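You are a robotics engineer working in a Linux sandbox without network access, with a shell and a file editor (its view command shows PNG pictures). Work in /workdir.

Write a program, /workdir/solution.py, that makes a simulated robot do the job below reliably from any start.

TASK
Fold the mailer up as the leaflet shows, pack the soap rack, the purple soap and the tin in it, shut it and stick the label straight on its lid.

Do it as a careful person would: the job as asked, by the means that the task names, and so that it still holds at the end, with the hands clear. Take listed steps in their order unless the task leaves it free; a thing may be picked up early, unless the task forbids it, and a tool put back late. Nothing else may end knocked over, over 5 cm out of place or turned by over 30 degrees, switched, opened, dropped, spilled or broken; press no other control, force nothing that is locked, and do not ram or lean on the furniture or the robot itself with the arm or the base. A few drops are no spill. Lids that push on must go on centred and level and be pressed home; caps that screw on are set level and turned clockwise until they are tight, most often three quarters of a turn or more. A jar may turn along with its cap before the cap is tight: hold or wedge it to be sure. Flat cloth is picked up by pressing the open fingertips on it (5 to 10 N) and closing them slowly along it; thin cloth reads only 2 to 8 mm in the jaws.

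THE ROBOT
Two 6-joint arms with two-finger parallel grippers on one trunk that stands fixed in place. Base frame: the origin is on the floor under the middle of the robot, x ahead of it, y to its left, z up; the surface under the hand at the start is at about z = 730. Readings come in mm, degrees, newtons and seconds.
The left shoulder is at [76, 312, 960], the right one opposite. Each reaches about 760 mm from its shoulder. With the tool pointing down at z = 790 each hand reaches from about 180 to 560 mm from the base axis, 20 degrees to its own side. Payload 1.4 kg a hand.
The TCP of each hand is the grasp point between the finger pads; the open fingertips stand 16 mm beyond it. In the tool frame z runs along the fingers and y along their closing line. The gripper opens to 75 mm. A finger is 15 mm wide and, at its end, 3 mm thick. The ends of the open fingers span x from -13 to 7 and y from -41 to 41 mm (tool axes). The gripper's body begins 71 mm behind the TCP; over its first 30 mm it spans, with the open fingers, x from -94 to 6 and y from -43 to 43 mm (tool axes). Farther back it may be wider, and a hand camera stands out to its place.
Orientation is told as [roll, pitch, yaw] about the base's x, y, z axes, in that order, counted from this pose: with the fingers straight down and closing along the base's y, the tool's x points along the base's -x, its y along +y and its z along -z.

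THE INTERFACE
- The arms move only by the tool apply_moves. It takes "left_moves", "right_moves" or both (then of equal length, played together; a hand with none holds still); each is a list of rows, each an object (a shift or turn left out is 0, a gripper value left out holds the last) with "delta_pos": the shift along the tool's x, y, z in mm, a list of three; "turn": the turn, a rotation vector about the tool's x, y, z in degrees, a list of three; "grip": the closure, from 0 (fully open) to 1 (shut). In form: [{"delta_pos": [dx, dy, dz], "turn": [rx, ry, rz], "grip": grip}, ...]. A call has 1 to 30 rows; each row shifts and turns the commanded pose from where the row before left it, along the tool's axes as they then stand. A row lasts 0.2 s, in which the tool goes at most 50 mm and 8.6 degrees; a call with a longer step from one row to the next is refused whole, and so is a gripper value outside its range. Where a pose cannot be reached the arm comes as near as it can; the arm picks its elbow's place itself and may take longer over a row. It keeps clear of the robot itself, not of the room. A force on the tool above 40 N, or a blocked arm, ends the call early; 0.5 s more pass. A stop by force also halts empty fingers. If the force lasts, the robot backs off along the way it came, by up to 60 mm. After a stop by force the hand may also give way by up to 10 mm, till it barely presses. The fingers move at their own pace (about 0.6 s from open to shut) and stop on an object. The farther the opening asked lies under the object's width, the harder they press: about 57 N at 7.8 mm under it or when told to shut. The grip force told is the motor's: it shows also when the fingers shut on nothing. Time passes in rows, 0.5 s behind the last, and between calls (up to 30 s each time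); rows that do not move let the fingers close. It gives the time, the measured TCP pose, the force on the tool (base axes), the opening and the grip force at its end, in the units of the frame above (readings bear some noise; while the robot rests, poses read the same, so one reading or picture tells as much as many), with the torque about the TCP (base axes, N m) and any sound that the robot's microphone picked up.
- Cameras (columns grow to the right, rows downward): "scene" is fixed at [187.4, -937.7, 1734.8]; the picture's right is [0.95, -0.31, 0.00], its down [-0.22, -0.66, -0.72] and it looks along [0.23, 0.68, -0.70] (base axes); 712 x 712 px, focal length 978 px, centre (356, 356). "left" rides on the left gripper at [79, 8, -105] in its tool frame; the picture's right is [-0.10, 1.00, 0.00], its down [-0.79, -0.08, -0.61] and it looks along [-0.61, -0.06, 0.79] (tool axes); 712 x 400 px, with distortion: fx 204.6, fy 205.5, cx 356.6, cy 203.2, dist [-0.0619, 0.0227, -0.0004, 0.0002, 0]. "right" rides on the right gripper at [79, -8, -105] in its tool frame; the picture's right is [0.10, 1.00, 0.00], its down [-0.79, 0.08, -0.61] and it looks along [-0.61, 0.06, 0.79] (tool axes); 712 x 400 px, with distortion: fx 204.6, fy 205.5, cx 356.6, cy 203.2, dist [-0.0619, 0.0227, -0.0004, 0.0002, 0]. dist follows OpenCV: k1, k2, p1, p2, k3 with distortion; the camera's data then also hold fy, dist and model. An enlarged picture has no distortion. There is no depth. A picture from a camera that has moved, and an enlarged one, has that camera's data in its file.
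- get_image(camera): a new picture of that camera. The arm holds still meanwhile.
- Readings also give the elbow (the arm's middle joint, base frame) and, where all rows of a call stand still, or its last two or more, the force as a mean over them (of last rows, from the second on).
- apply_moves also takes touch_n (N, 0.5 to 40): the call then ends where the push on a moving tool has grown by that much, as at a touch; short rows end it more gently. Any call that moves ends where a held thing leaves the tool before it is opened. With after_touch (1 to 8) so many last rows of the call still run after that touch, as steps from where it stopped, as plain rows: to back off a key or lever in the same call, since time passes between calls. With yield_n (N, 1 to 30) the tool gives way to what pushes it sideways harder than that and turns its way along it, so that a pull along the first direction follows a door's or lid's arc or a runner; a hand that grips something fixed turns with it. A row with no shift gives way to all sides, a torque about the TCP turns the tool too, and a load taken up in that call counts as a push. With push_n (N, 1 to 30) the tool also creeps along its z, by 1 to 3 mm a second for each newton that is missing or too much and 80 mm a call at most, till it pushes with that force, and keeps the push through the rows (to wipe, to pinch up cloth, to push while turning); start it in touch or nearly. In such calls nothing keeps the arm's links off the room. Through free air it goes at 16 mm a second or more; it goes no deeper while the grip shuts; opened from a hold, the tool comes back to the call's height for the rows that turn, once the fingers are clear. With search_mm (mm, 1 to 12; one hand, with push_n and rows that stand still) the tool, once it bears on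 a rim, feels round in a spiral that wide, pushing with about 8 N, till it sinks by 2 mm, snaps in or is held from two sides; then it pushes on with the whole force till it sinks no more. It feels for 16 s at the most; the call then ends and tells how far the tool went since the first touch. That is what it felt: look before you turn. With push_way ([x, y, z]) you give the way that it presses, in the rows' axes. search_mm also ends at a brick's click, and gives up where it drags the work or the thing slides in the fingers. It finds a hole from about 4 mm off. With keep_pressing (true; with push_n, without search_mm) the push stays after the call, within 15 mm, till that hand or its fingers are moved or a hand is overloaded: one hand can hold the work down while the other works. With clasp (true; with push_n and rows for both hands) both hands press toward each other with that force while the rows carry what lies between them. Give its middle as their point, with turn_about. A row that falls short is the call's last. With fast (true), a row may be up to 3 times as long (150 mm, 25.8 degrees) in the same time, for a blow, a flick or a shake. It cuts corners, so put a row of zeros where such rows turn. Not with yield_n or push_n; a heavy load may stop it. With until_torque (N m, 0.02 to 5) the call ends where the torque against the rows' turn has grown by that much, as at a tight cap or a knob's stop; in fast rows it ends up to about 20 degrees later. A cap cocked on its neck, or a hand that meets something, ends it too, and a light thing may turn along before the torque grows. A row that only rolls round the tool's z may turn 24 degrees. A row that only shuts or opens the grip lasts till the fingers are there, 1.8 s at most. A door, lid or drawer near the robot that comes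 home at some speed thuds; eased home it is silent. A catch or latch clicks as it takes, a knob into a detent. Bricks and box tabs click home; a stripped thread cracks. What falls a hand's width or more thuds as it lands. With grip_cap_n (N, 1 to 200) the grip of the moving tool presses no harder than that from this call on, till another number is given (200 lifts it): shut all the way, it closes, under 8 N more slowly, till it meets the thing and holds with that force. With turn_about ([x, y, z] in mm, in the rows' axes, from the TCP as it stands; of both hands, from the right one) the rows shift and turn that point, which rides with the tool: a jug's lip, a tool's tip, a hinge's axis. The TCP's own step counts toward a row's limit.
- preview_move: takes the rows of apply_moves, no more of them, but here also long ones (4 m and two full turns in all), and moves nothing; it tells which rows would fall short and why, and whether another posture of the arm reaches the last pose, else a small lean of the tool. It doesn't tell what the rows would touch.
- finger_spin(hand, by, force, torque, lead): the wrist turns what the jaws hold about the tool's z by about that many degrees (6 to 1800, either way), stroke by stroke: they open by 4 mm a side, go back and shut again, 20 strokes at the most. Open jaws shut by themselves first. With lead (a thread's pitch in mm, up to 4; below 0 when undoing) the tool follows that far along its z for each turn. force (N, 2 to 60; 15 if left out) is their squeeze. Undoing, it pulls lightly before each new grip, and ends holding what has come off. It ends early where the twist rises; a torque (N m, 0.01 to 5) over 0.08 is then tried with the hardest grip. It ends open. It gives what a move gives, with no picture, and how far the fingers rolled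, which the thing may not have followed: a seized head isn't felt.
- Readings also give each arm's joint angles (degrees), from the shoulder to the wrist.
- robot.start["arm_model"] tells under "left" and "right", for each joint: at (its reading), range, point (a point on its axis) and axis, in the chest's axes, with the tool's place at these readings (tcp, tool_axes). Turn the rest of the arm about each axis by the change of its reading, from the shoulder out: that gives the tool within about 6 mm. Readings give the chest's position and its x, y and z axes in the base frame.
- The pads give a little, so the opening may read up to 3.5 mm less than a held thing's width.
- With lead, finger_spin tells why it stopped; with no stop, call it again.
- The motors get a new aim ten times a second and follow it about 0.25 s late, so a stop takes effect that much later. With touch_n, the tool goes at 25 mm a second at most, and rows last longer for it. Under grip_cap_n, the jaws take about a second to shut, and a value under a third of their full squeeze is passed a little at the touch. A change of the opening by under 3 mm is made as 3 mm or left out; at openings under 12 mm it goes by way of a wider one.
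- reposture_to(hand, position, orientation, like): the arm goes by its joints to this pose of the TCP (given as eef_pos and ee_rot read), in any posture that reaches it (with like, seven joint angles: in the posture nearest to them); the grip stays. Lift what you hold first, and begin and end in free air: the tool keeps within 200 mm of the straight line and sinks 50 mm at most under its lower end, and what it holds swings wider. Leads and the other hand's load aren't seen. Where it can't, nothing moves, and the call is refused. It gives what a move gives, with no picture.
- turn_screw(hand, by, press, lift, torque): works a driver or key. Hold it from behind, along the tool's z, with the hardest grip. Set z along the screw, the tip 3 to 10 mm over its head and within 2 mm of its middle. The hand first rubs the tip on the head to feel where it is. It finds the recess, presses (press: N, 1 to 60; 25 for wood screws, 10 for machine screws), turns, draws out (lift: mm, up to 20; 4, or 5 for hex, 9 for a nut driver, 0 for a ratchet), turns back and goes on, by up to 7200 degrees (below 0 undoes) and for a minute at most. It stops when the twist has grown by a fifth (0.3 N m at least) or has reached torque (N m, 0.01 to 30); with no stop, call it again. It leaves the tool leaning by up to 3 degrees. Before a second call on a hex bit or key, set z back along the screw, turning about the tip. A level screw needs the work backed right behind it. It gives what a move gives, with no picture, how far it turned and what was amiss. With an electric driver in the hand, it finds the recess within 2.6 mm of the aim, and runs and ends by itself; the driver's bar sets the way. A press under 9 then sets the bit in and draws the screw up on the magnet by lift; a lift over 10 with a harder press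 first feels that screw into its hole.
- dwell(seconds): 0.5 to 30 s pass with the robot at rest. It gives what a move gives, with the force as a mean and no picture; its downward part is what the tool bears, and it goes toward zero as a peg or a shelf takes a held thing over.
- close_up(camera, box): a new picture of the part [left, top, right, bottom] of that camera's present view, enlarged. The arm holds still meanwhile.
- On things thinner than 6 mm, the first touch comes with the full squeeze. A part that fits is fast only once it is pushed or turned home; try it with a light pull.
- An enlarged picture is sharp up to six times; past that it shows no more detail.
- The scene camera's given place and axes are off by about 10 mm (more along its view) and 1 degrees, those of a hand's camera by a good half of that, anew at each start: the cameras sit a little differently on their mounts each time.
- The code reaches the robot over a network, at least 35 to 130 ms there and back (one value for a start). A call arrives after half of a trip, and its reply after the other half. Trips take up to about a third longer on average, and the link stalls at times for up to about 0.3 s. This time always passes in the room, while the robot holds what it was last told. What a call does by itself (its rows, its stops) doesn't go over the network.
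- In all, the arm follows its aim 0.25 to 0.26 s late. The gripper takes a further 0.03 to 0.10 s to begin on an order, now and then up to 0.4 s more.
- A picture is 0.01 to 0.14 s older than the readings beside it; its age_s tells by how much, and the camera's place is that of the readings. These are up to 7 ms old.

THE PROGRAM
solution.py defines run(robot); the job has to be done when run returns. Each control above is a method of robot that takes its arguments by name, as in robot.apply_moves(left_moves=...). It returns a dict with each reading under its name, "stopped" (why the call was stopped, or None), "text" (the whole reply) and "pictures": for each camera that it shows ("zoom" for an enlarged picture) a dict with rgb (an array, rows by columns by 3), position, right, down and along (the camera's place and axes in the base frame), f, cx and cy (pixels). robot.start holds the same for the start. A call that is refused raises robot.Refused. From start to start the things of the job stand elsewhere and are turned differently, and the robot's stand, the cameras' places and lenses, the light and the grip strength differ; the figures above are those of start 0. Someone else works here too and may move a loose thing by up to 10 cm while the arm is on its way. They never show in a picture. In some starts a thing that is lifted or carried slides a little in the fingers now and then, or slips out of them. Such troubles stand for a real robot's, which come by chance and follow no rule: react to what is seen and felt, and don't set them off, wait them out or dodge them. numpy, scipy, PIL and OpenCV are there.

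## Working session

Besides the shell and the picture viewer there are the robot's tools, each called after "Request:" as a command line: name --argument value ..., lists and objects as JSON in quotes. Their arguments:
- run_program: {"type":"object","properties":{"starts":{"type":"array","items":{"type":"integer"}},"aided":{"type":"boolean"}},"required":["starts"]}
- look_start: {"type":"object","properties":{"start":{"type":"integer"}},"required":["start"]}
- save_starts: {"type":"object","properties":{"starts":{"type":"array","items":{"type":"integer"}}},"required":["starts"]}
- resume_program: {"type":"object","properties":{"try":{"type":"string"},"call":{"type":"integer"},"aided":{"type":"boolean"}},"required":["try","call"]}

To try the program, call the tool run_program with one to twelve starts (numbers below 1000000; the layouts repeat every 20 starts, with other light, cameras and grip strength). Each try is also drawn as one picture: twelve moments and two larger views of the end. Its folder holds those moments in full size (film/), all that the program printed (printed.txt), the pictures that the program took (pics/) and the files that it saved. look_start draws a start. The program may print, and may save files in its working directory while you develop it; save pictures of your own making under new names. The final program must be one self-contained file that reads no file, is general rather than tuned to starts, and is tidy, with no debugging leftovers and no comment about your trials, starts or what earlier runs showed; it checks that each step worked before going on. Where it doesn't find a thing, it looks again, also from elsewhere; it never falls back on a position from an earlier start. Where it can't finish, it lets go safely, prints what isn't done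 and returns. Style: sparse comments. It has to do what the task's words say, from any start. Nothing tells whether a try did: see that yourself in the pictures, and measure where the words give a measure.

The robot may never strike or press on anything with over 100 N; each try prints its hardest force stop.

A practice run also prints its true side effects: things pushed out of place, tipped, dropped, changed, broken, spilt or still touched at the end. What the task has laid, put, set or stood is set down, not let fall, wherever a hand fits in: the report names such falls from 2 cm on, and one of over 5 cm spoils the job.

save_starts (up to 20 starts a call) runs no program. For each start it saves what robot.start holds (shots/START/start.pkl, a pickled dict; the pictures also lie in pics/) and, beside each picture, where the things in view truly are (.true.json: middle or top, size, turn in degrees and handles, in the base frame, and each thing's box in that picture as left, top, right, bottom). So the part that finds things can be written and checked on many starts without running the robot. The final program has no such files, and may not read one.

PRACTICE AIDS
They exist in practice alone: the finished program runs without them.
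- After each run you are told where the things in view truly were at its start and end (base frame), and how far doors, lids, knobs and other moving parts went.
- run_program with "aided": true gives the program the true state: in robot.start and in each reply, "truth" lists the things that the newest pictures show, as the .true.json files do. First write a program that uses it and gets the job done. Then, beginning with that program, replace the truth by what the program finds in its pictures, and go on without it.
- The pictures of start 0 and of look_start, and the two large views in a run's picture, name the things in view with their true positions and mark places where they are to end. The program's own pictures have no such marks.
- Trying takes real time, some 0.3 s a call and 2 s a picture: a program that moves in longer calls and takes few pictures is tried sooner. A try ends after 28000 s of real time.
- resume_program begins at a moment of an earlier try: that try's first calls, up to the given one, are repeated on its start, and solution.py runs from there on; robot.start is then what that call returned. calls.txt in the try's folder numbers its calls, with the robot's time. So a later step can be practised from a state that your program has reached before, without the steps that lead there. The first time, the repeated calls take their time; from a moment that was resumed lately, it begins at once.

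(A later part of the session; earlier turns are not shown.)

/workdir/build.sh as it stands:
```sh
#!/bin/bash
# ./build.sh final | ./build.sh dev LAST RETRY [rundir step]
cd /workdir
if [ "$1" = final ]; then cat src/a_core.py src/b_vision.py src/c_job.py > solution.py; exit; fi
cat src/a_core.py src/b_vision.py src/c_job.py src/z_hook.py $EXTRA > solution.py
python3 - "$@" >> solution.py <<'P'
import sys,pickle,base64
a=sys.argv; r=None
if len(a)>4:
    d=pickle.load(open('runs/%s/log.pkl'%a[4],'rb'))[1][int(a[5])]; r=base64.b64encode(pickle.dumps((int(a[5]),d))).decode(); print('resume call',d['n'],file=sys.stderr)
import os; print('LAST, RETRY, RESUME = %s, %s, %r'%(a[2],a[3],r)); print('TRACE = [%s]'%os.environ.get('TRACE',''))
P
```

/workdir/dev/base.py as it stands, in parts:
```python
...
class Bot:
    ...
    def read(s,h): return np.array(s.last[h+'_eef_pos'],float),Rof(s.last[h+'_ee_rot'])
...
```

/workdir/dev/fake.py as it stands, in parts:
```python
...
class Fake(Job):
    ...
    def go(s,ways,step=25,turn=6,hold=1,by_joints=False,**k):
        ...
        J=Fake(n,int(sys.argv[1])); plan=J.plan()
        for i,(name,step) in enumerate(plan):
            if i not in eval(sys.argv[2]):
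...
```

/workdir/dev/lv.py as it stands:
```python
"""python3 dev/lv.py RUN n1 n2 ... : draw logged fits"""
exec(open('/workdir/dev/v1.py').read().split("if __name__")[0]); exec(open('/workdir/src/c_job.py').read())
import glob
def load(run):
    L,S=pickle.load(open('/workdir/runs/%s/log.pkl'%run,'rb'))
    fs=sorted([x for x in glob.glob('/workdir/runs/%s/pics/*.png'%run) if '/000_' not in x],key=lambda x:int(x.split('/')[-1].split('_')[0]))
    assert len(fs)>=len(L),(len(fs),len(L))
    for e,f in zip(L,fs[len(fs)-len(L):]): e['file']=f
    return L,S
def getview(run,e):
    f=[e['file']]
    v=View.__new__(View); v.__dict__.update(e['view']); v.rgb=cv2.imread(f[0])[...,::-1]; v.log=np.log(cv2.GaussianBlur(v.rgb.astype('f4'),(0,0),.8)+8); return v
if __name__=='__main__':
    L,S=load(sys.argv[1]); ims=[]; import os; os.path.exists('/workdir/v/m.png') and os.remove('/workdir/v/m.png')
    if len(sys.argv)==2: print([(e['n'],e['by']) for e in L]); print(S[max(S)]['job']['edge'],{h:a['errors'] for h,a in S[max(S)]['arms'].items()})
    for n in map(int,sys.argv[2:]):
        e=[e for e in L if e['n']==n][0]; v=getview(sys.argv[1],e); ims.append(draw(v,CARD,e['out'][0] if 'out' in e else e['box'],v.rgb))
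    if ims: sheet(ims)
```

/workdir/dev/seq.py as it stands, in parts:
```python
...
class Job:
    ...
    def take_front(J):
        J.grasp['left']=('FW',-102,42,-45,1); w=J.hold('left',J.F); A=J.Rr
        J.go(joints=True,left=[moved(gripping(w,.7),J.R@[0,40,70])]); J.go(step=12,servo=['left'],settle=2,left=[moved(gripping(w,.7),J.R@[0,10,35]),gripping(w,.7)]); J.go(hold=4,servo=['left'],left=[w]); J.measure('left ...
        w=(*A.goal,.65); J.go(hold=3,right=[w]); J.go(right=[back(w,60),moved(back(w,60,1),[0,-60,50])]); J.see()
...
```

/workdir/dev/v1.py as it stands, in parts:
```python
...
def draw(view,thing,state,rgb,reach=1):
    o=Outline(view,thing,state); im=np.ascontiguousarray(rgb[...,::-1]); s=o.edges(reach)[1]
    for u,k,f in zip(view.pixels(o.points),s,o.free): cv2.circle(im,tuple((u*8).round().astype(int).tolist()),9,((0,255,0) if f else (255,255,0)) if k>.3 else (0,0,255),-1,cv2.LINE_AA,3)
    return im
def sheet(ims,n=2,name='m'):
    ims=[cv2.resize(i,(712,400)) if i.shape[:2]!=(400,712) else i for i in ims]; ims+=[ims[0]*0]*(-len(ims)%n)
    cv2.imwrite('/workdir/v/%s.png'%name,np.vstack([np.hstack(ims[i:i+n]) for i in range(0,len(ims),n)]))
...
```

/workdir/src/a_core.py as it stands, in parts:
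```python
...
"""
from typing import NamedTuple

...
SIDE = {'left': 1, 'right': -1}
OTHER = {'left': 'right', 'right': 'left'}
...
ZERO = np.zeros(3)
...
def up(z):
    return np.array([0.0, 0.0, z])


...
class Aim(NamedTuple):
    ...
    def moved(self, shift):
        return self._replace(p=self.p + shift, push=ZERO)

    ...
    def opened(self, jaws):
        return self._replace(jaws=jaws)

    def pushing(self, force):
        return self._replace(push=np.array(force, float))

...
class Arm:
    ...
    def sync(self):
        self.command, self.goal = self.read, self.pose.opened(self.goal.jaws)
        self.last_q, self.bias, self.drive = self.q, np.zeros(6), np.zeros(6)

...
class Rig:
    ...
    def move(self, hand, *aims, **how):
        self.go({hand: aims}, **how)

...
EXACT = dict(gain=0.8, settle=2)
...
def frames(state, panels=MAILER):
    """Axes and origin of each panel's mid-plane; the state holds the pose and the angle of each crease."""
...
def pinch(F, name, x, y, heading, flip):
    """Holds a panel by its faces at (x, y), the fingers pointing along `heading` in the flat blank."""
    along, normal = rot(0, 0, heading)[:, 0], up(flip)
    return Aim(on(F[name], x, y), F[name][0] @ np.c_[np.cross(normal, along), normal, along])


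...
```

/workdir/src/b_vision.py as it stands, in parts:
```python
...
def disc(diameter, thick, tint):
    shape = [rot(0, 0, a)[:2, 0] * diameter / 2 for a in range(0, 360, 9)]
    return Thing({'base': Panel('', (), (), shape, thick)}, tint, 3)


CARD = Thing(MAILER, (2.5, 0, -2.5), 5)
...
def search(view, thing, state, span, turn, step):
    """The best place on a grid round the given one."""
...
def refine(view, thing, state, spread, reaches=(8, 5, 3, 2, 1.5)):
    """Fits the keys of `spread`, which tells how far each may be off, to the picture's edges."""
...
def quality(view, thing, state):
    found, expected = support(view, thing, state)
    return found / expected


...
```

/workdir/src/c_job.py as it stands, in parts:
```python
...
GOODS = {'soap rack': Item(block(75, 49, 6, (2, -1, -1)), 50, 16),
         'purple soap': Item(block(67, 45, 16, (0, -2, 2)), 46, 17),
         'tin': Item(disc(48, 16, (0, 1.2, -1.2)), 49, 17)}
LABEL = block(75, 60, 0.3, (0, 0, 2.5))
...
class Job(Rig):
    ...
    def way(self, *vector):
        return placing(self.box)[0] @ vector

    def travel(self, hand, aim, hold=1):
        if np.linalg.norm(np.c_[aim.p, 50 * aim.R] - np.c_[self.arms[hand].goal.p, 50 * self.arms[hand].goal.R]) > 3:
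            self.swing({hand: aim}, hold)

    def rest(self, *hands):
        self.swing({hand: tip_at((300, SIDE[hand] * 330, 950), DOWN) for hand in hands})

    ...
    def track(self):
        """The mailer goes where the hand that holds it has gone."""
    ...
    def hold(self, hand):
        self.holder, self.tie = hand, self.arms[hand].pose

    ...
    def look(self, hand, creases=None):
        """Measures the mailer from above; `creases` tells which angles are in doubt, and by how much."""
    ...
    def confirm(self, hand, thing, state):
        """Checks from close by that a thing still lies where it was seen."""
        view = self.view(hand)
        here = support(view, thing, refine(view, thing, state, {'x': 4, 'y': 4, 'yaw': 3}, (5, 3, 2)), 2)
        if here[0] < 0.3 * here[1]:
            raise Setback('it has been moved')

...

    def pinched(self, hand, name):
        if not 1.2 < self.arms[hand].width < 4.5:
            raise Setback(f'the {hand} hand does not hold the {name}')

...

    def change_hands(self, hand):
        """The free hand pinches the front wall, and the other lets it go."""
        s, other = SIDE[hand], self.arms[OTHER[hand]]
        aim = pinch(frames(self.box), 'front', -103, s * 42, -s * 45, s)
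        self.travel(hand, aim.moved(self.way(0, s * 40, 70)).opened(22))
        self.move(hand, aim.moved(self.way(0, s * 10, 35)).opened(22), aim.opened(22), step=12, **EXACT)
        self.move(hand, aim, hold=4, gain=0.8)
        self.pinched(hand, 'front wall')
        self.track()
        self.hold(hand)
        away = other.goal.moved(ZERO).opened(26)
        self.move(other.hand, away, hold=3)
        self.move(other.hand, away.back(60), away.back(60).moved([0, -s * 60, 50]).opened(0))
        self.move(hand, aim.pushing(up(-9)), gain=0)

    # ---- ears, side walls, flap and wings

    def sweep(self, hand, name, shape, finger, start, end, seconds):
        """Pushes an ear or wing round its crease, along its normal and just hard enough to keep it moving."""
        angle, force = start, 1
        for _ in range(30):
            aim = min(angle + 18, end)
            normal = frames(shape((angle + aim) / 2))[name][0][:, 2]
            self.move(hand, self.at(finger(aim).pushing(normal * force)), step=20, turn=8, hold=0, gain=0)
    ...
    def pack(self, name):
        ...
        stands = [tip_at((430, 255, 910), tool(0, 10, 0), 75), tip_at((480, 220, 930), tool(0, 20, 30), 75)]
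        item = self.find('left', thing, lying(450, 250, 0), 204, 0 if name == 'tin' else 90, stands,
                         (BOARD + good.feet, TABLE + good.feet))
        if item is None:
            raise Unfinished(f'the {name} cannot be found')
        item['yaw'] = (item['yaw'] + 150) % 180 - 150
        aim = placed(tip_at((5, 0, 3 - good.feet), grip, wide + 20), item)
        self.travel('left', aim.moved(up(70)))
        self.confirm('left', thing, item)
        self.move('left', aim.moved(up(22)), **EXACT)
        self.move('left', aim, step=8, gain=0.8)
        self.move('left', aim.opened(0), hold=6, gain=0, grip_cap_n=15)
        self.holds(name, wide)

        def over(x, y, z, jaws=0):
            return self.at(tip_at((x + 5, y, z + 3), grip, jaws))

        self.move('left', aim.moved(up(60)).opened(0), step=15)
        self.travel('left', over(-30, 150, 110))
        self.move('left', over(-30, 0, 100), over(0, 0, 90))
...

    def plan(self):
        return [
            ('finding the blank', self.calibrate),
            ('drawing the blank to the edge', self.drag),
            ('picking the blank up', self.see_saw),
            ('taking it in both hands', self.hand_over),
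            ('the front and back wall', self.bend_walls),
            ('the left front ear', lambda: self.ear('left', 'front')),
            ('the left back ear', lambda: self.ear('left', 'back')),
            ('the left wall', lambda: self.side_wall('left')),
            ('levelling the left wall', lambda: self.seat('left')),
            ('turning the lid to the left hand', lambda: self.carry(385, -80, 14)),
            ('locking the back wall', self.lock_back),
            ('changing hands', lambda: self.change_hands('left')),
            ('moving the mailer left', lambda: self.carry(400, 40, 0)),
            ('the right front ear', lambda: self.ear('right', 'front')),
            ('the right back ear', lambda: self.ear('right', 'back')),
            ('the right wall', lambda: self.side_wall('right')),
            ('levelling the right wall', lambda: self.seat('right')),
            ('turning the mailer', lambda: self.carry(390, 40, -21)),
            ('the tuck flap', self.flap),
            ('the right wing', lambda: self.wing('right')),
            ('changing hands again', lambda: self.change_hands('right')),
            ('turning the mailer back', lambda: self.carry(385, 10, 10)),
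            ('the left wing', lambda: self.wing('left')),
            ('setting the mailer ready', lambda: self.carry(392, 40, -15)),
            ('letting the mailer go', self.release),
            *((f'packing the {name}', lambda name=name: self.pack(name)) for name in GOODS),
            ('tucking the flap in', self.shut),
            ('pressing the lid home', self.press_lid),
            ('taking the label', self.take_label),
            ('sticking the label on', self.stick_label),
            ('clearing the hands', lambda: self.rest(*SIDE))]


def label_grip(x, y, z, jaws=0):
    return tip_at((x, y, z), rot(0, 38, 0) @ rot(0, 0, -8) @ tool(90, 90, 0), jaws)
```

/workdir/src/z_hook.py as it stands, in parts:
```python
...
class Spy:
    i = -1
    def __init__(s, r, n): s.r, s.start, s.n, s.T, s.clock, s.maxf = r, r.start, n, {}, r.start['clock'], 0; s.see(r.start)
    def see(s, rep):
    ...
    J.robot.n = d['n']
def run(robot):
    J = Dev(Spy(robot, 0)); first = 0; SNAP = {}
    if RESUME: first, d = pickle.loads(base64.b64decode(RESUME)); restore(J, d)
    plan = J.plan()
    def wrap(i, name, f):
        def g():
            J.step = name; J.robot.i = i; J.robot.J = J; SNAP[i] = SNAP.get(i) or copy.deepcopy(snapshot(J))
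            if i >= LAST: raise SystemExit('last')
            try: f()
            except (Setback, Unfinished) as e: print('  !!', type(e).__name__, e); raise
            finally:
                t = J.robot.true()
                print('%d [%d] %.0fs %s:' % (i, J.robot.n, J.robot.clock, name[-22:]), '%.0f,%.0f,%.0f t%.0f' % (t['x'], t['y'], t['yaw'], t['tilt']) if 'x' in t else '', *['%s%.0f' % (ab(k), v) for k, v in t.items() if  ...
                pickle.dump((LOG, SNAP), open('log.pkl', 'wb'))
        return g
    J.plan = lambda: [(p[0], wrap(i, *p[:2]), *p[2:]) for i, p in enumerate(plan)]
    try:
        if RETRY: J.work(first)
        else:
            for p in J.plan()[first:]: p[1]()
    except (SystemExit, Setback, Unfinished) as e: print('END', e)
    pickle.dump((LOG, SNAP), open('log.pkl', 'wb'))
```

View /workdir/v/m.png

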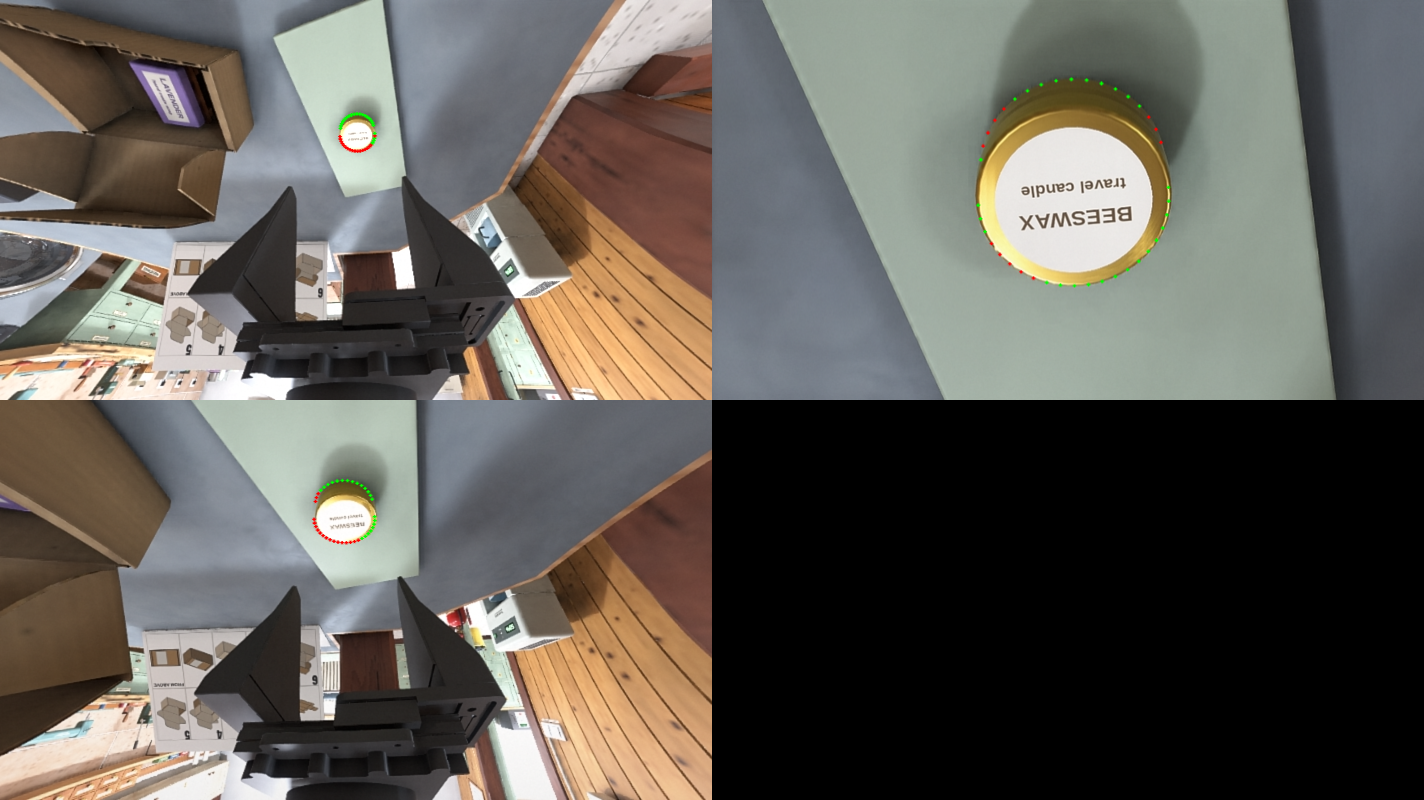

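```bash
cd /workdir && python3 - <<'P'
p='src/c_job.py'; s=open(p).read()
s=s.replace("disc(48, 16, (0, 1.2, -1.2))","disc(48, 16, (1.2, 0.8, -2))")
s=s.replace("""        self.confirm('left', thing, item)
        self.move('left', aim.moved(up(22)), **EXACT)
""","""        self.move('left', aim.moved(up(22)), **EXACT)
        self.confirm('left', thing, item)
""")
old=s[s.index("    def plan(self):"):s.index("def label_grip")]
new='''    def plan(self):
        """Each step's name, the step, and how many steps to go back after a setback in it."""
        def step(name, action, *arguments, back=0):
            return name, partial(action, *arguments), back

        return [
            step('finding the blank', self.calibrate),
            step('drawing the blank to the edge', self.drag),
            step('picking the blank up', self.see_saw, back=1),
            step('taking it in both hands', self.hand_over, back=2),
            step('the front and back wall', self.bend_walls, back=3),
            step('the left front ear', self.ear, 'left', 'front'),
            step('the left back ear', self.ear, 'left', 'back'),
            step('the left wall', self.side_wall, 'left'),
            step('levelling the left wall', self.seat, 'left'),
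            step('turning the lid to the left hand', self.carry, 385, -80, 14),
            step('locking the back wall', self.lock_back),
            step('changing hands', self.take_front, 'left'),
            step('moving the mailer left', self.carry, 400, 40, 0),
            step('the right front ear', self.ear, 'right', 'front'),
            step('the right back ear', self.ear, 'right', 'back'),
            step('the right wall', self.side_wall, 'right'),
            step('levelling the right wall', self.seat, 'right'),
            step('turning the mailer', self.carry, 390, 40, -21),
            step('the tuck flap', self.flap),
            step('the right wing', self.wing, 'right'),
            step('changing hands again', self.take_front, 'right'),
            step('turning the mailer back', self.carry, 385, 10, 10),
            step('the left wing', self.wing, 'left'),
            step('setting the mailer ready', self.carry, 392, 40, -15),
            step('letting the mailer go', self.release),
            *(step(f'packing the {name}', self.pack, name) for name in GOODS),
            step('tucking the flap in', self.shut),
            step('pressing the lid home', self.press_lid),
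            step('taking the label', self.take_label),
            step('sticking the label on', self.stick_label, back=1),
            step('clearing the hands', self.rest, *SIDE)]

    def withdraw(self, hand):
        """Opens the fingers a little and draws them out the way they point."""
        arm = self.arms[hand]
        arm.sync()
        aim = arm.goal.opened(min(arm.width + 16, 75))
        with suppress(Setback):
            self.move(hand, aim, hold=3, grip_cap_n=200)
        with suppress(Setback):
            self.move(hand, aim.back(45), step=12)
        with suppress(Setback):
            self.move(hand, arm.goal.moved(up(max(900 - arm.goal.p[2], 0))))
        self.rest(hand)

    def recover(self):
        """Clears the free hands; takes hold of the mailer again if it has been lost."""
        holder = self.holder
        if holder and not self.pinches(holder):
            self.holder = None
        for hand in SIDE:
            if hand != self.holder:
                self.withdraw(hand)
        if holder:
            self.look(OTHER[holder], {'back': 15, 'lid': 15})
        if holder and not self.holder:
            self.take_front(holder)

    def work(self, index=0):
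        plan, setbacks, shaken = self.plan(), Counter(), False
        while index < len(plan):
            name, step, back = plan[index]
            try:
                if shaken:
                    self.recover()
                step()
                index, shaken = index + 1, False
            except (Setback, Unfinished, self.robot.Refused) as why:
                setbacks[name] += 1
                if isinstance(why, Unfinished) or setbacks[name] > 3:
                    print(f'Stopped because {why}. Not done:', ', '.join(entry[0] for entry in plan[index:]))
                    break
                index, shaken = index - back, True
        else:
            return
        for hand in SIDE:
            with suppress(Setback, self.robot.Refused):
                self.withdraw(hand)


'''
s=s.replace(old,new)
s+='''

def run(robot):
    Job(robot).work()
'''
old=s[s.index("    def change_hands"):s.index("    # ---- ears, side walls")]
new='''    def take_front(self, hand):
        """Pinches the front wall; the other hand lets it go."""
        s, other = SIDE[hand], self.holder
        aim = pinch(frames(self.box), 'front', -103, s * 42, -s * 45, s)
        self.travel(hand, aim.moved(self.way(0, s * 40, 70)).opened(22))
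        self.move(hand, aim.moved(self.way(0, s * 10, 35)).opened(22), aim.opened(22), step=12, **EXACT)
        self.move(hand, aim, hold=4, gain=0.8)
        self.pinched(hand, 'front wall')
        self.track()
        self.hold(hand)
        if other:
            away = self.arms[other].goal.moved(ZERO).opened(26)
            self.move(other, away, hold=3)
            self.move(other, away.back(60), away.back(60).moved([0, -s * 60, 50]).opened(0))
        self.move(hand, aim.pushing(up(-9)), gain=0)

'''
s=s.replace(old,new)
s=s.replace("""    def pinched(self, hand, name):
        if not 1.2 < self.arms[hand].width < 4.5:
""","""    def pinches(self, hand):
        return 1.2 < self.arms[hand].width < 4.5

    def pinched(self, hand, name):
        if not self.pinches(hand):
""")
open(p,'w').write(s)
p='src/a_core.py'; s=open(p).read()
s=s.replace("from typing import NamedTuple","from collections import Counter\nfrom contextlib import suppress\nfrom functools import partial\nfrom typing import NamedTuple")
open(p,'w').write(s)
p='src/z_hook.py'; s=open(p).read()
s=s.replace("s.r, s.start, s.n, s.T, s.clock, s.maxf = r,","s.Refused = r.Refused; s.r, s.start, s.n, s.T, s.clock, s.maxf = r,")
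open(p,'w').write(s)
P
sed -i 's/for i,(name,step) in enumerate(plan)/for i,(name,step,_) in enumerate(plan)/' dev/fake.py; python3 dev/fake.py 1 'range(40)' 1 | tail -1;  TRACE=20,28,29,30,31 ./build.sh dev 99 1 069_start1 27
```

```text
1 time 686.6resume call 415
```

Request:
resume_program --try "069_start1" --call 415 --aided true

```text
start 1: the program ran to its end; ended at 887 s after 156 calls; force stops 0; side effects: sp label is still touched; picture: runs/071_start1/film.png
truly, at the start (base frame, mm): mailer middle [452.0, -55.0, 731.0], turned -89.0 degrees; soap rack middle [564.0, 272.0, 750.0], turned -83.0 degrees; mailer inside top [456.0, -55.0, 733.0], turned -89.0 degrees; purple soap middle [397.0, 243.0, 750.0], turned -76.0 degrees; tin middle [480.0, 258.0, 750.0], turned -90.0 degrees; label middle [453.0, -390.0, 806.0], turned -90.0 degrees; mailer right front ear middle [375.0, -157.0, 731.0], turned to -0.0 degrees (shut 90.0, open 0.0); mailer front wall middle [372.0, -57.0, 731.0], turned to -0.0 degrees (shut 90.0, open 0.0); mailer right outer wall middle [454.0, -173.0, 731.0], turned to -0.0 degrees (shut 90.0, open 0.0); mailer right wall top middle [455.0, -211.0, 731.0], turned to -0.0 degrees (shut 90.0, open 0.0); mailer left front ear middle [371.0, 43.0, 731.0], turned to -0.0 degrees (shut 90.0, open 0.0); mailer right inner wall middle [456.0, -248.0, 731.0], turned to -0.0 degrees (shut 90.0, open 0.0); mailer right back ear middle [532.0, -154.0, 731.0], turned to 0.0 degrees (shut 90.0, open 0.0); mailer back wall middle [532.0, -54.0, 731.0], turned to -0.0 degrees (shut 90.0, open 0.0); mailer left outer wall middle [449.0, 63.0, 731.0], turned to -0.0 degrees (shut 90.0, open 0.0); mailer left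 wall top middle [449.0, 100.0, 731.0], turned to 0.0 degrees (shut 90.0, open 0.0)
truly, at the end (base frame, mm): mailer middle [415.0, 29.0, 731.0], turned -109.0 degrees; soap rack middle [417.0, 32.0, 741.0], turned -19.0 degrees; mailer inside top [419.0, 27.0, 733.0], turned -109.0 degrees; purple soap middle [416.0, 32.0, 757.0], turned -18.0 degrees; tin middle [412.0, 33.0, 774.0], turned -105.0 degrees; label middle [305.0, -331.0, 925.0], turned 179.0 degrees; label feeder middle [490.0, -390.0, 767.0], turned -90.0 degrees; order board middle [480.0, 258.0, 736.0], turned -80.0 degrees; mailer left wall top middle [441.0, 105.0, 800.0], turned to 94.3 degrees (shut 90.0, open 0.0); mailer left front ear middle [416.0, 113.0, 765.0], turned to 89.4 degrees (shut 90.0, open 0.0); mailer left outer wall middle [442.0, 108.0, 766.0], turned to 89.6 degrees (shut 90.0, open 0.0); mailer left inner wall middle [439.0, 101.0, 766.0], turned to 85.1 degrees (shut 90.0, open 0.0); mailer left lid wing middle [440.0, 95.0, 774.0], turned to 92.3 degrees (shut 90.0, open 0.0); mailer right wall top middle [389.0, -47.0, 800.0], turned to 94.5 degrees (shut 90.0, open 0.0); mailer right outer wall middle [388.0, -50.0, 766.0], turned to 89.6 degrees (shut 90.0, open 0.0); mailer front wall middle [371.0, 43.0, 766.0], turned to 89.3 degrees (shut 90.0, open 0.0)
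truly, parts that move: mailer right front ear turns from 90 (shut) to 0 (open) degrees: -0 at the start, -0 to 89.4 on the way, 89.4 at the end; mailer front wall turns from 90 (shut) to 0 (open) degrees: -0 at the start, -0 to 89.8 on the way, 89.3 at the end; mailer right outer wall turns from 90 (shut) to 0 (open) degrees: -0 at the start, -0 to 89.6 on the way, 89.6 at the end; mailer right wall top turns from 90 (shut) to 0 (open) degrees: -0 at the start, -0 to 94.7 on the way, 94.5 at the end; mailer left front ear turns from 90 (shut) to 0 (open) degrees: -0 at the start, -0 to 89.4 on the way, 89.4 at the end; mailer right inner wall turns from 90 (shut) to 0 (open) degrees: -0 at the start, -0 to 84.8 on the way, 84.8 at the end; mailer right back ear turns from 90 (shut) to 0 (open) degrees: 0 at the start, 0 to 0 on the way, 0 at the end; mailer back wall turns from 90 (shut) to 0 (open) degrees: -0 at the start, -0 to 91.1 on the way, 91.1 at the end
 32.0, 757.0] tin[412.0, 33.0, 774.0] lab[423.0, 11.0, 847.0]
   .553 1285 415,29,-19 t0 r[-1. -1.  2.] w16.2 soa[417.0, 32.0, 741.0] pur[416.0, 32.0, 757.0] tin[412.0, 33.0, 774.0] lab[417.0, 11.0, 843.0]
   .554 1287 415,29,-19 t0 r[-4. -0.  6.] w16.2 soa[417.0, 32.0, 741.0] pur[416.0, 32.0, 757.0] tin[412.0, 33.0, 774.0] lab[383.0, 30.0, 875.0]
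   .555 1289 415,29,-19 t0 r[-4. -0.  7.] w16.2 soa[417.0, 32.0, 741.0] pur[416.0, 32.0, 757.0] tin[412.0, 33.0, 774.0] lab[383.0, 30.0, 876.0]
   .556 717 415,29,-19 t0 r[-3. -3. -0.] w0.3 soa[417.0, 32.0, 741.0] pur[416.0, 32.0, 757.0] tin[412.0, 33.0, 774.0] lab[302.0, -332.0, 924.0]
   .557 717 415,29,-19 t0 l[  3.  -1. -10.] w0.0 soa[417.0, 32.0, 741.0] pur[416.0, 32.0, 757.0] tin[412.0, 33.0, 774.0] lab[302.0, -331.0, 924.0]
   .558 714 415,29,-19 t0 r[-3. -2. -1.] w74.8 soa[417.0, 32.0, 741.0] pur[416.0, 32.0, 757.0] tin[412.0, 33.0, 774.0] lab[442.0, -349.0, 927.0]
   .561 714 415,29,-19 t0 r[-6. -1.  0.] w74.8 soa[417.0, 32.0, 741.0] pur[416.0, 32.0, 757.0] tin[412.0, 33.0, 774.0] lab[470.0, -303.0, 955.0]
  found None ([471.0, -298.0, 954.0], 270.0)
  !! Unfinished the label cannot be found
30 [563] 876s taking the label: 415,29,-19 t0 LT94 LI85 RT94
Stopped because the label cannot be found. Not done: taking the label, sticking the label on, clearing the hands
   .564 1285 415,29,-19 t0 l[ 0. -0.  1.] w15.9 soa[417.0, 32.0, 741.0] pur[416.0, 32.0, 757.0] tin[412.0, 33.0, 774.0] lab[471.0, -297.0, 954.0]
   .565 1287 415,29,-19 t0 l[-2. -0.  1.] w15.9 soa[417.0, 32.0, 741.0] pur[416.0, 32.0, 757.0] tin[412.0, 33.0, 774.0] lab[471.0, -297.0, 954.0]
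   .566 1289 415,29,-19 t0 l[-2. -0.  2.] w15.9 soa[417.0, 32.0, 741.0] pur[416.0, 32.0, 757.0] tin[412.0, 33.0, 774.0] lab[471.0, -297.0, 954.0]
   .567 717 415,29,-19 t0 l[-0.  2.  1.] w0.0 soa[417.0, 32.0, 741.0] pur[416.0, 32.0, 757.0] tin[412.0, 33.0, 774.0] lab[472.0, -297.0, 954.0]
   .568 1285 415,29,-19 t0 r[ 3. -0.  3.] w74.8 soa[417.0, 32.0, 741.0] pur[416.0, 32.0, 757.0] tin[412.0, 33.0, 774.0] lab[475.0, -297.0, 957.0]
   .569 1287 415,29,-19 t0 r[ 3. -1. -1.] w74.8 soa[417.0, 32.0, 741.0] pur[416.0, 32.0, 757.0] tin[412.0, 33.0, 774.0] lab[465.0, -295.0, 996.0]
   .570 1289 415,29,-19 t0 r[ 2. -1. -1.] w74.8 soa[417.0, 32.0, 741.0] pur[416.0, 32.0, 757.0] tin[412.0, 33.0, 774.0] lab[464.0, -295.0, 996.0]
   .571 717 415,29,-19 t0 r[ 2. -1.  0.] w0.3 soa[417.0, 32.0, 741.0] pur[416.0, 32.0, 757.0] tin[412.0, 33.0, 774.0] lab[304.0, -331.0, 925.0]
```

```bash
cd /workdir && head -c 5000 runs/071_start1/printed.txt | sed 's/soa\[[^]]*\]//; s/pur\[[^]]*\]//; s/tin\[[^]]*\]//; s/lab\[[^]]*\]//' | cut -c1-150
```

```text
  found [477.  262.4 743.    0. ] ([480.0, 258.0, 750.0], 0.0)
  !! Setback it has been moved
27 [421] 656s packing the tin: 395,36,-15 t0 LW93 TF82 LT94 L-35 LI85
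  found [394.  265.2 743.    0. ] ([395.0, 261.0, 750.0], 3.0)
  [455] q0.86 d+1,+6,+0.8
27 [455] 697s packing the tin: 395,36,-15 t0 LW93 TF77 LT94 L-36 LI85
   .456 1152 395,36,-15 t0 TF77 L-36 l[ -0.   5. -10.] w72.5    
   .457 1154 395,36,-15 t0 TF78 L-35 l[  0.  -0. -10.] w72.5    
   .458 1154 395,36,-15 t0 TF78 L-35 l[ 0.  2. -3.] w72.5    
   .459 1154 395,36,-15 t0 TF78 L-35 l[-1. -0.  1.] w72.5    
   .460 1158 395,36,-15 t0 L-32 l[-1. -0. -3.] w72.2    
   .461 1158 395,36,-15 t0 TF106 L-18 l[ 1.  1. -3.] w72.2    
   .462 1158 395,36,-15 t0 TF129 L-16 l[ 0.  4. -8.] w72.2    
   .463 1158 395,36,-15 t0 TF129 L-18 l[ 1.  2. -7.] w46.4    
   .464 1158 395,36,-15 t0 TF122 l[ 1.  2. -3.] w43.5    
   .465 1158 395,36,-15 t0 TF121 L10 l[3. 1. 1.] w43.5    
   .466 1158 395,36,-15 t0 TF121 L26 l[1. 2. 3.] w43.5    
   .467 1158 395,37,-15 t0 TF127 L36 l[1. 1. 3.] w41.8    
   .468 1158 394,37,-15 t0 TF131 L43 l[1. 1. 3.] w41.2    
   .469 1158 394,37,-15 t0 TF132 L50 l[1. 0. 3.] w41.2    
   .470 1161 395,36,-15 t0 TF135 L52 l[ 7. -2.  3.] w41.2    
   .471 1161 395,36,-15 t0 TF136 L54 l[ 9. -3.  6.] w41.2    
   .472 1161 394,36,-15 t0 TF125 L57 l[12. -4.  4.] w50.2    
   .473 1161 383,38,-14 t0 TF109 L60 l[ 6. -3.  3.] w66.7    
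   .474 1161 380,39,-13 t0 TF104 L73 l[ 2. -2.  2.] w66.4    
   .475 1161 380,39,-13 t0 TF103 L73 l[ 4. -2.  6.] w66.4    
   .477 1163 377,40,-12 t0 TF110 L55 l[-1.  2. -7.] w66.4    
   .478 714 387,37,-14 t0 TF110 L55 l[ 0.  2. -9.] w0.0    
  [479] q0.89 d+1,+5,-0.2 L55/55 TF116/110
28 [479] 741s tucking the flap in: 387,37,-14 t0 TF110 LT94 L55 LI85
   .480 714 387,37,-14 t0 TF110 L55 l[ -1.   5. -11.] w0.0    
   .481 1172 388,37,-14 t0 TF110 L55 l[ -1.   3. -11.] w0.0    
   .482 1172 388,37,-14 t0 TF110 L54 l[-0.  1. -3.] w0.0    
   .483 1172 388,37,-14 t0 TF110 L54 l[-0. -1.  1.] w0.0    
   .484 1174 395,36,-17 t0 TF109 L55 l[-3.  5. -7.] w0.0    
   .485 1174 396,36,-17 t0 TF109 L54 l[-3.  6. -5.] w0.0    
   .486 1174 396,36,-17 t0 TF109 L54 l[-3.  7. -2.] w0.0    
   .488 1176 399,34,-17 t0 TF110 L52 l[  1.   4. -10.] w0.0 
```

```bash
cd /workdir && cat runs/071_start1/printed.txt | sed 's/soa\[[^]]*\]//; s/pur\[[^]]*\]//; s/tin\[[^]]*\]//; s/  */ /g' | cut -c1-130 | sed -n 37,100p; python3 dev/lv.py 071_start1
```

```text
 .486 1174 396,36,-17 t0 TF109 L54 l[-3. 7. -2.] w0.0 lab[453.0, -390.0, 806.0]
 .488 1176 399,34,-17 t0 TF110 L52 l[ 1. 4. -10.] w0.0 lab[453.0, -390.0, 806.0]
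 .489 714 399,34,-17 t0 TF110 L52 l[-0. 2. -8.] w0.0 lab[453.0, -390.0, 806.0]
 [490] q0.76 d+2,+7,+0.1 L80/52 TF89/110 LW95/92
 !! Setback the lid does not stay shut
29 [490] 762s pressing the lid home: 399,34,-17 t0 TF110 LT94 L52 LI85
 .491 1285 399,34,-17 t0 TF110 L52 l[ 1. -0. 2.] w15.9 lab[453.0, -390.0, 806.0]
 .492 1287 399,34,-17 t0 TF110 L52 l[ 3. 3. 12.] w15.9 lab[453.0, -390.0, 806.0]
 .493 1289 399,34,-17 t0 TF110 L52 l[ 3. 4. 11.] w15.9 lab[453.0, -390.0, 806.0]
 .494 717 399,34,-17 t0 TF110 l[4. 3. 9.] w0.0 lab[453.0, -390.0, 806.0]
 .495 1285 399,34,-17 t0 TF110 r[0. 0. 0.] w15.9 lab[453.0, -390.0, 806.0]
 .496 1287 399,34,-17 t0 TF110 L52 r[1. 0. 2.] w15.9 lab[453.0, -390.0, 806.0]
 .497 1289 399,34,-17 t0 TF110 L52 r[ 0. -0. 2.] w15.9 lab[453.0, -390.0, 806.0]
 .498 717 399,34,-17 t0 TF110 r[ 3. -0. 1.] w0.0 lab[453.0, -390.0, 806.0]
 .499 714 399,34,-17 t0 TF110 L52 l[ 6. 2. 13.] w0.0 lab[453.0, -390.0, 806.0]
 .500 1172 399,34,-17 t0 TF110 L52 l[ 5. 2. 11.] w0.0 lab[453.0, -390.0, 806.0]
 .501 1172 399,34,-17 t0 TF110 L52 l[4. 2. 6.] w0.0 lab[453.0, -390.0, 806.0]
 .502 1172 399,34,-17 t0 TF110 L52 l[3. 1. 4.] w0.0 lab[453.0, -390.0, 806.0]
 .503 1174 400,33,-17 t0 l[-11. 6. -9.] w0.0 lab[453.0, -390.0, 806.0]
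 .504 1174 400,33,-17 t0 l[-11. 6. -5.] w0.0 lab[453.0, -390.0, 806.0]
 .505 1174 400,33,-17 t0 l[-12. 6. -2.] w0.0 lab[453.0, -390.0, 806.0]
 .507 1176 414,29,-19 t0 TF100 L77 l[ 5. 1. 13.] w0.0 lab[453.0, -390.0, 806.0]
 .508 714 414,29,-19 t0 TF100 L77 l[ 5. 1. 13.] w0.0 lab[453.0, -390.0, 806.0]
 [509] q0.85 d+3,+7,+0.9 L77/77 TF90/100 LW97/92
 !! Setback the lid does not stay shut
29 [509] 794s pressing the lid home: 414,29,-19 t0 TF100 LT94 L77 LI85
 .510 1285 414,29,-19 t0 TF100 L77 l[3. 0. 4.] w15.9 lab[453.0, -390.0, 806.0]
 .511 1287 414,29,-19 t0 TF100 L77 l[ 7. 3. 14.] w15.9 lab[453.0, -390.0, 806.0]
 .512 1289 414,29,-19 t0 TF100 L77 l[ 6. 3. 14.] w15.9 lab[453.0, -390.0, 806.0]
 .513 717 414,29,-19 t0 TF100 l[9. 2. 8.] w0.0 lab[453.0, -390.0, 806.0]
 .514 1285 414,29,-19 t0 TF100 r[0. 0. 0.] w15.9 lab[453.0, -390.0, 806.0]
 .515 1287 414,29,-19 t0 TF100 r[0. 0. 2.] w15.9 lab[453.0, -390.0, 806.0]
 .516 1289 414,29,-19 t0 TF100 r[-1. -0. 3.] w15.9 lab[453.0, -390.0, 806.0]
 .517 717 414,29,-19 t0 TF100 r[1. 0. 2.] w0.0 lab[453.0, -390.0, 806.0]
 .518 714 414,29,-19 t0 TF100 L77 l[13. -1. 17.] w0.0 lab[453.0, -390.0, 806.0]
 .519 1172 414,29,-19 t0 TF100 L77 l[14. -1. 14.] w0.0 lab[453.0, -390.0, 806.0]
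 .520 1172 414,29,-19 t0 TF100 L77 l[7. 0. 5.] w0.0 lab[453.0, -390.0, 806.0]
 .521 1172 414,29,-19 t0 TF100 L77 l[-0. 3. 0.] w0.0 lab[453.0, -390.0, 806.0]
 .522 1174 414,29,-19 t0 l[-4. 5. -6.] w0.0 lab[453.0, -390.0, 806.0]
 .523 1174 414,29,-19 t0 l[-5. 6. -7.] w0.0 lab[453.0, -390.0, 806.0]
 .524 1174 414,29,-19 t0 l[-5. 6. -4.] w0.0 lab[453.0, -390.0, 806.0]
 .526 1176 415,29,-19 t0 l[14. 1. 15.] w0.0 lab[453.0, -390.0, 806.0]
 .527 714 415,29,-19 t0 l[12. -1. 19.] w0.0 lab[453.0, -390.0, 806.0]
 [528] q0.86 d+3,+7,+0.8 L94/91 LW96/92
29 [528] 825s pressing the lid home: 415,29,-19 t0 LT94 LI85
 .529 717 415,29,-19 t0 l[10. 0. 7.] w0.0 lab[453.0, -390.0, 806.0]
 .530 714 415,29,-19 t0 r[2. 1. 2.] w74.8 lab[453.0, -390.0, 806.0]
 found [ 454. -391.1 805.3 0.6] ([453.0, -390.0, 806.0], 0.0)
 .533 714 415,29,-19 t0 r[-1. 3. -2.] w32.2 lab[453.0, -390.0, 806.0]
 .534 1194 415,29,-19 t0 r[-3. 3. -2.] w32.2 lab[453.0, -390.0, 806.0]
 .535 1194 415,29,-19 t0 r[ 8. -0. 6.] w32.2 lab[453.0, -390.0, 806.0]
 .536 1194 415,29,-19 t0 r[-2. 1. -1.] w32.2 lab[453.0, -390.0, 806.0]
 .537 1195 415,29,-19 t0 r[ 4. -2. 3.] w32.2 lab[453.0, -390.0, 806.0]
 .538 1195 415,29,-19 t0 r[-4. 1. -3.] w32.2 lab[453.0, -390.0, 806.0]
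 .539 1195 415,29,-19 t0 r[ 3. -0. 1.] w32.2 lab[453.0, -390.0, 806.0]
 .540 1196 415,29,-19 t0 r[ 2. -1. 6.] w0.3 lab[448.0, -390.0, 817.0]
 .541 1197 415,29,-19 t0 r[3. 0. 4.] w0.3 lab[463.0, -390.0, 862.0]
30 [541] 844s taking the label: 415,29,-19 t0 LT94 LI85 RT94
 .542 714 415,29,-19 t0 r[1. 6. 4.] w0.3 lab[421.0, 19.0, 849.0]
 .543 1204 415,29,-19 t0 r[1. 4. 5.] w0.3 lab[421.0, 18.0, 850.0]
 .544 1204 415,29,-19 t0 r[ 3. -1. -1.] w0.3 lab[423.0, 11.0, 844.0]
 .545 1204 415,29,-19 t0 r[ 2. -0. 2.] w0.3 lab[424.0, 11.0, 846.0]
 .546 714 415,29,-19 t0 l[13. 0. 18.] w0.0 lab[423.0, 11.0, 846.0]
 [547] anchor left
[(417, 'find'), (418, 'find'), (421, 'confirm'), (431, 'find'), (432, 'find'), (437, 'confirm'), (443, 'confirm'), (455, 'look'), (479, 'look'), (490, 'look'), (509, 'look'), (528, 'look'), (531, 'find'), (532, 'find'), (548, 'stick_label'), (559, 'find'), (560, 'find'), (562, 'find'), (563, 'find')]
(np.float64(283.6449807617676), np.float64(0.5)) {'left': array([-0.47, -0.27, -0.37,  0.2 , -0.04,  0.42, -2.35,  5.66,  2.33,  0.15,  0.36, -0.14]), 'right': array([ 0.86, -0.89,  0.09, -0.96,  1.69,  1.01, -3.24, -2.01,  4.  , -0.26,  0.42,  0.11])}
```

View /workdir/runs/071_start1/film.png

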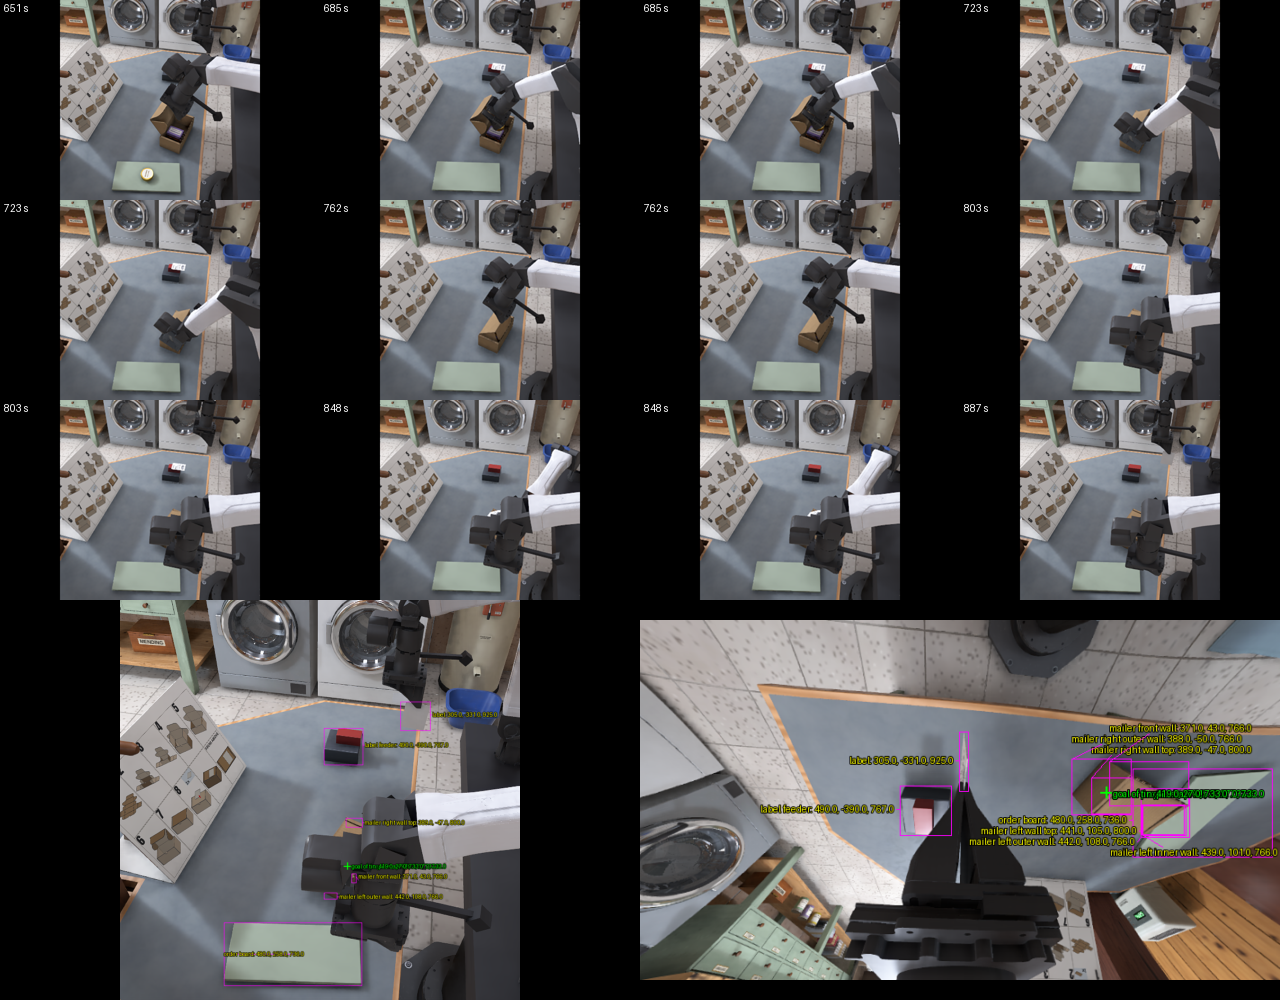

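```bash
cd /workdir && cat > dev/q6.py <<'P'
exec(open('/workdir/dev/lv.py').read().split("if __name__=='__main__':\n    L,S")[0])
L,S=load('071_start1'); ims=[]
E={e['n']:e for e in L}
e=E[548]; v=getview('071_start1',e); g=e['state']; print(g, v.T['label'], v.p)
ims.append(draw(v,LABEL,g,v.rgb))
s=search(v,LABEL,g,12,10,3); l=refine(v,LABEL,s,{'x': 10, 'y': 10, 'z': 5, 'yaw': 10, 'pitch': 5, 'roll': 3}); print(l,quality(v,LABEL,l)); ims.append(draw(v,LABEL,l,v.rgb))
e=E[532]; v=getview('071_start1',e); ims.append(draw(v,LABEL,e['state'],v.rgb))
e=E[490]; v=getview('071_start1',e); ims.append(draw(v,CARD,e['out'][0],v.rgb))
sheet(ims)
P
python3 dev/q6.py
```

```text
{'x': np.float64(419.7335535859145), 'y': np.float64(13.419866361523102), 'z': np.float64(846.1341325639344), 'yaw': np.float64(-18.184031652214735), 'pitch': 41} {'name': 'label', 'centre': [423.0, 11.0, 846.0], 'size': [60.0, 75.0, 0.0], 'yaw': -109.0, 'tilt': 41, 'foot_top_z': [822.0, 871.0], 'n': 548} [527.59 265.98 961.09]
{'x': np.float64(424.56861704977604), 'y': np.float64(19.55887516210822), 'z': np.float64(846.1442195413747), 'yaw': np.float64(-18.998753320456636), 'pitch': np.float64(42.36083241059217), 'roll': np.float64(0.24807596939331922)} 0.4180700237607114
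```

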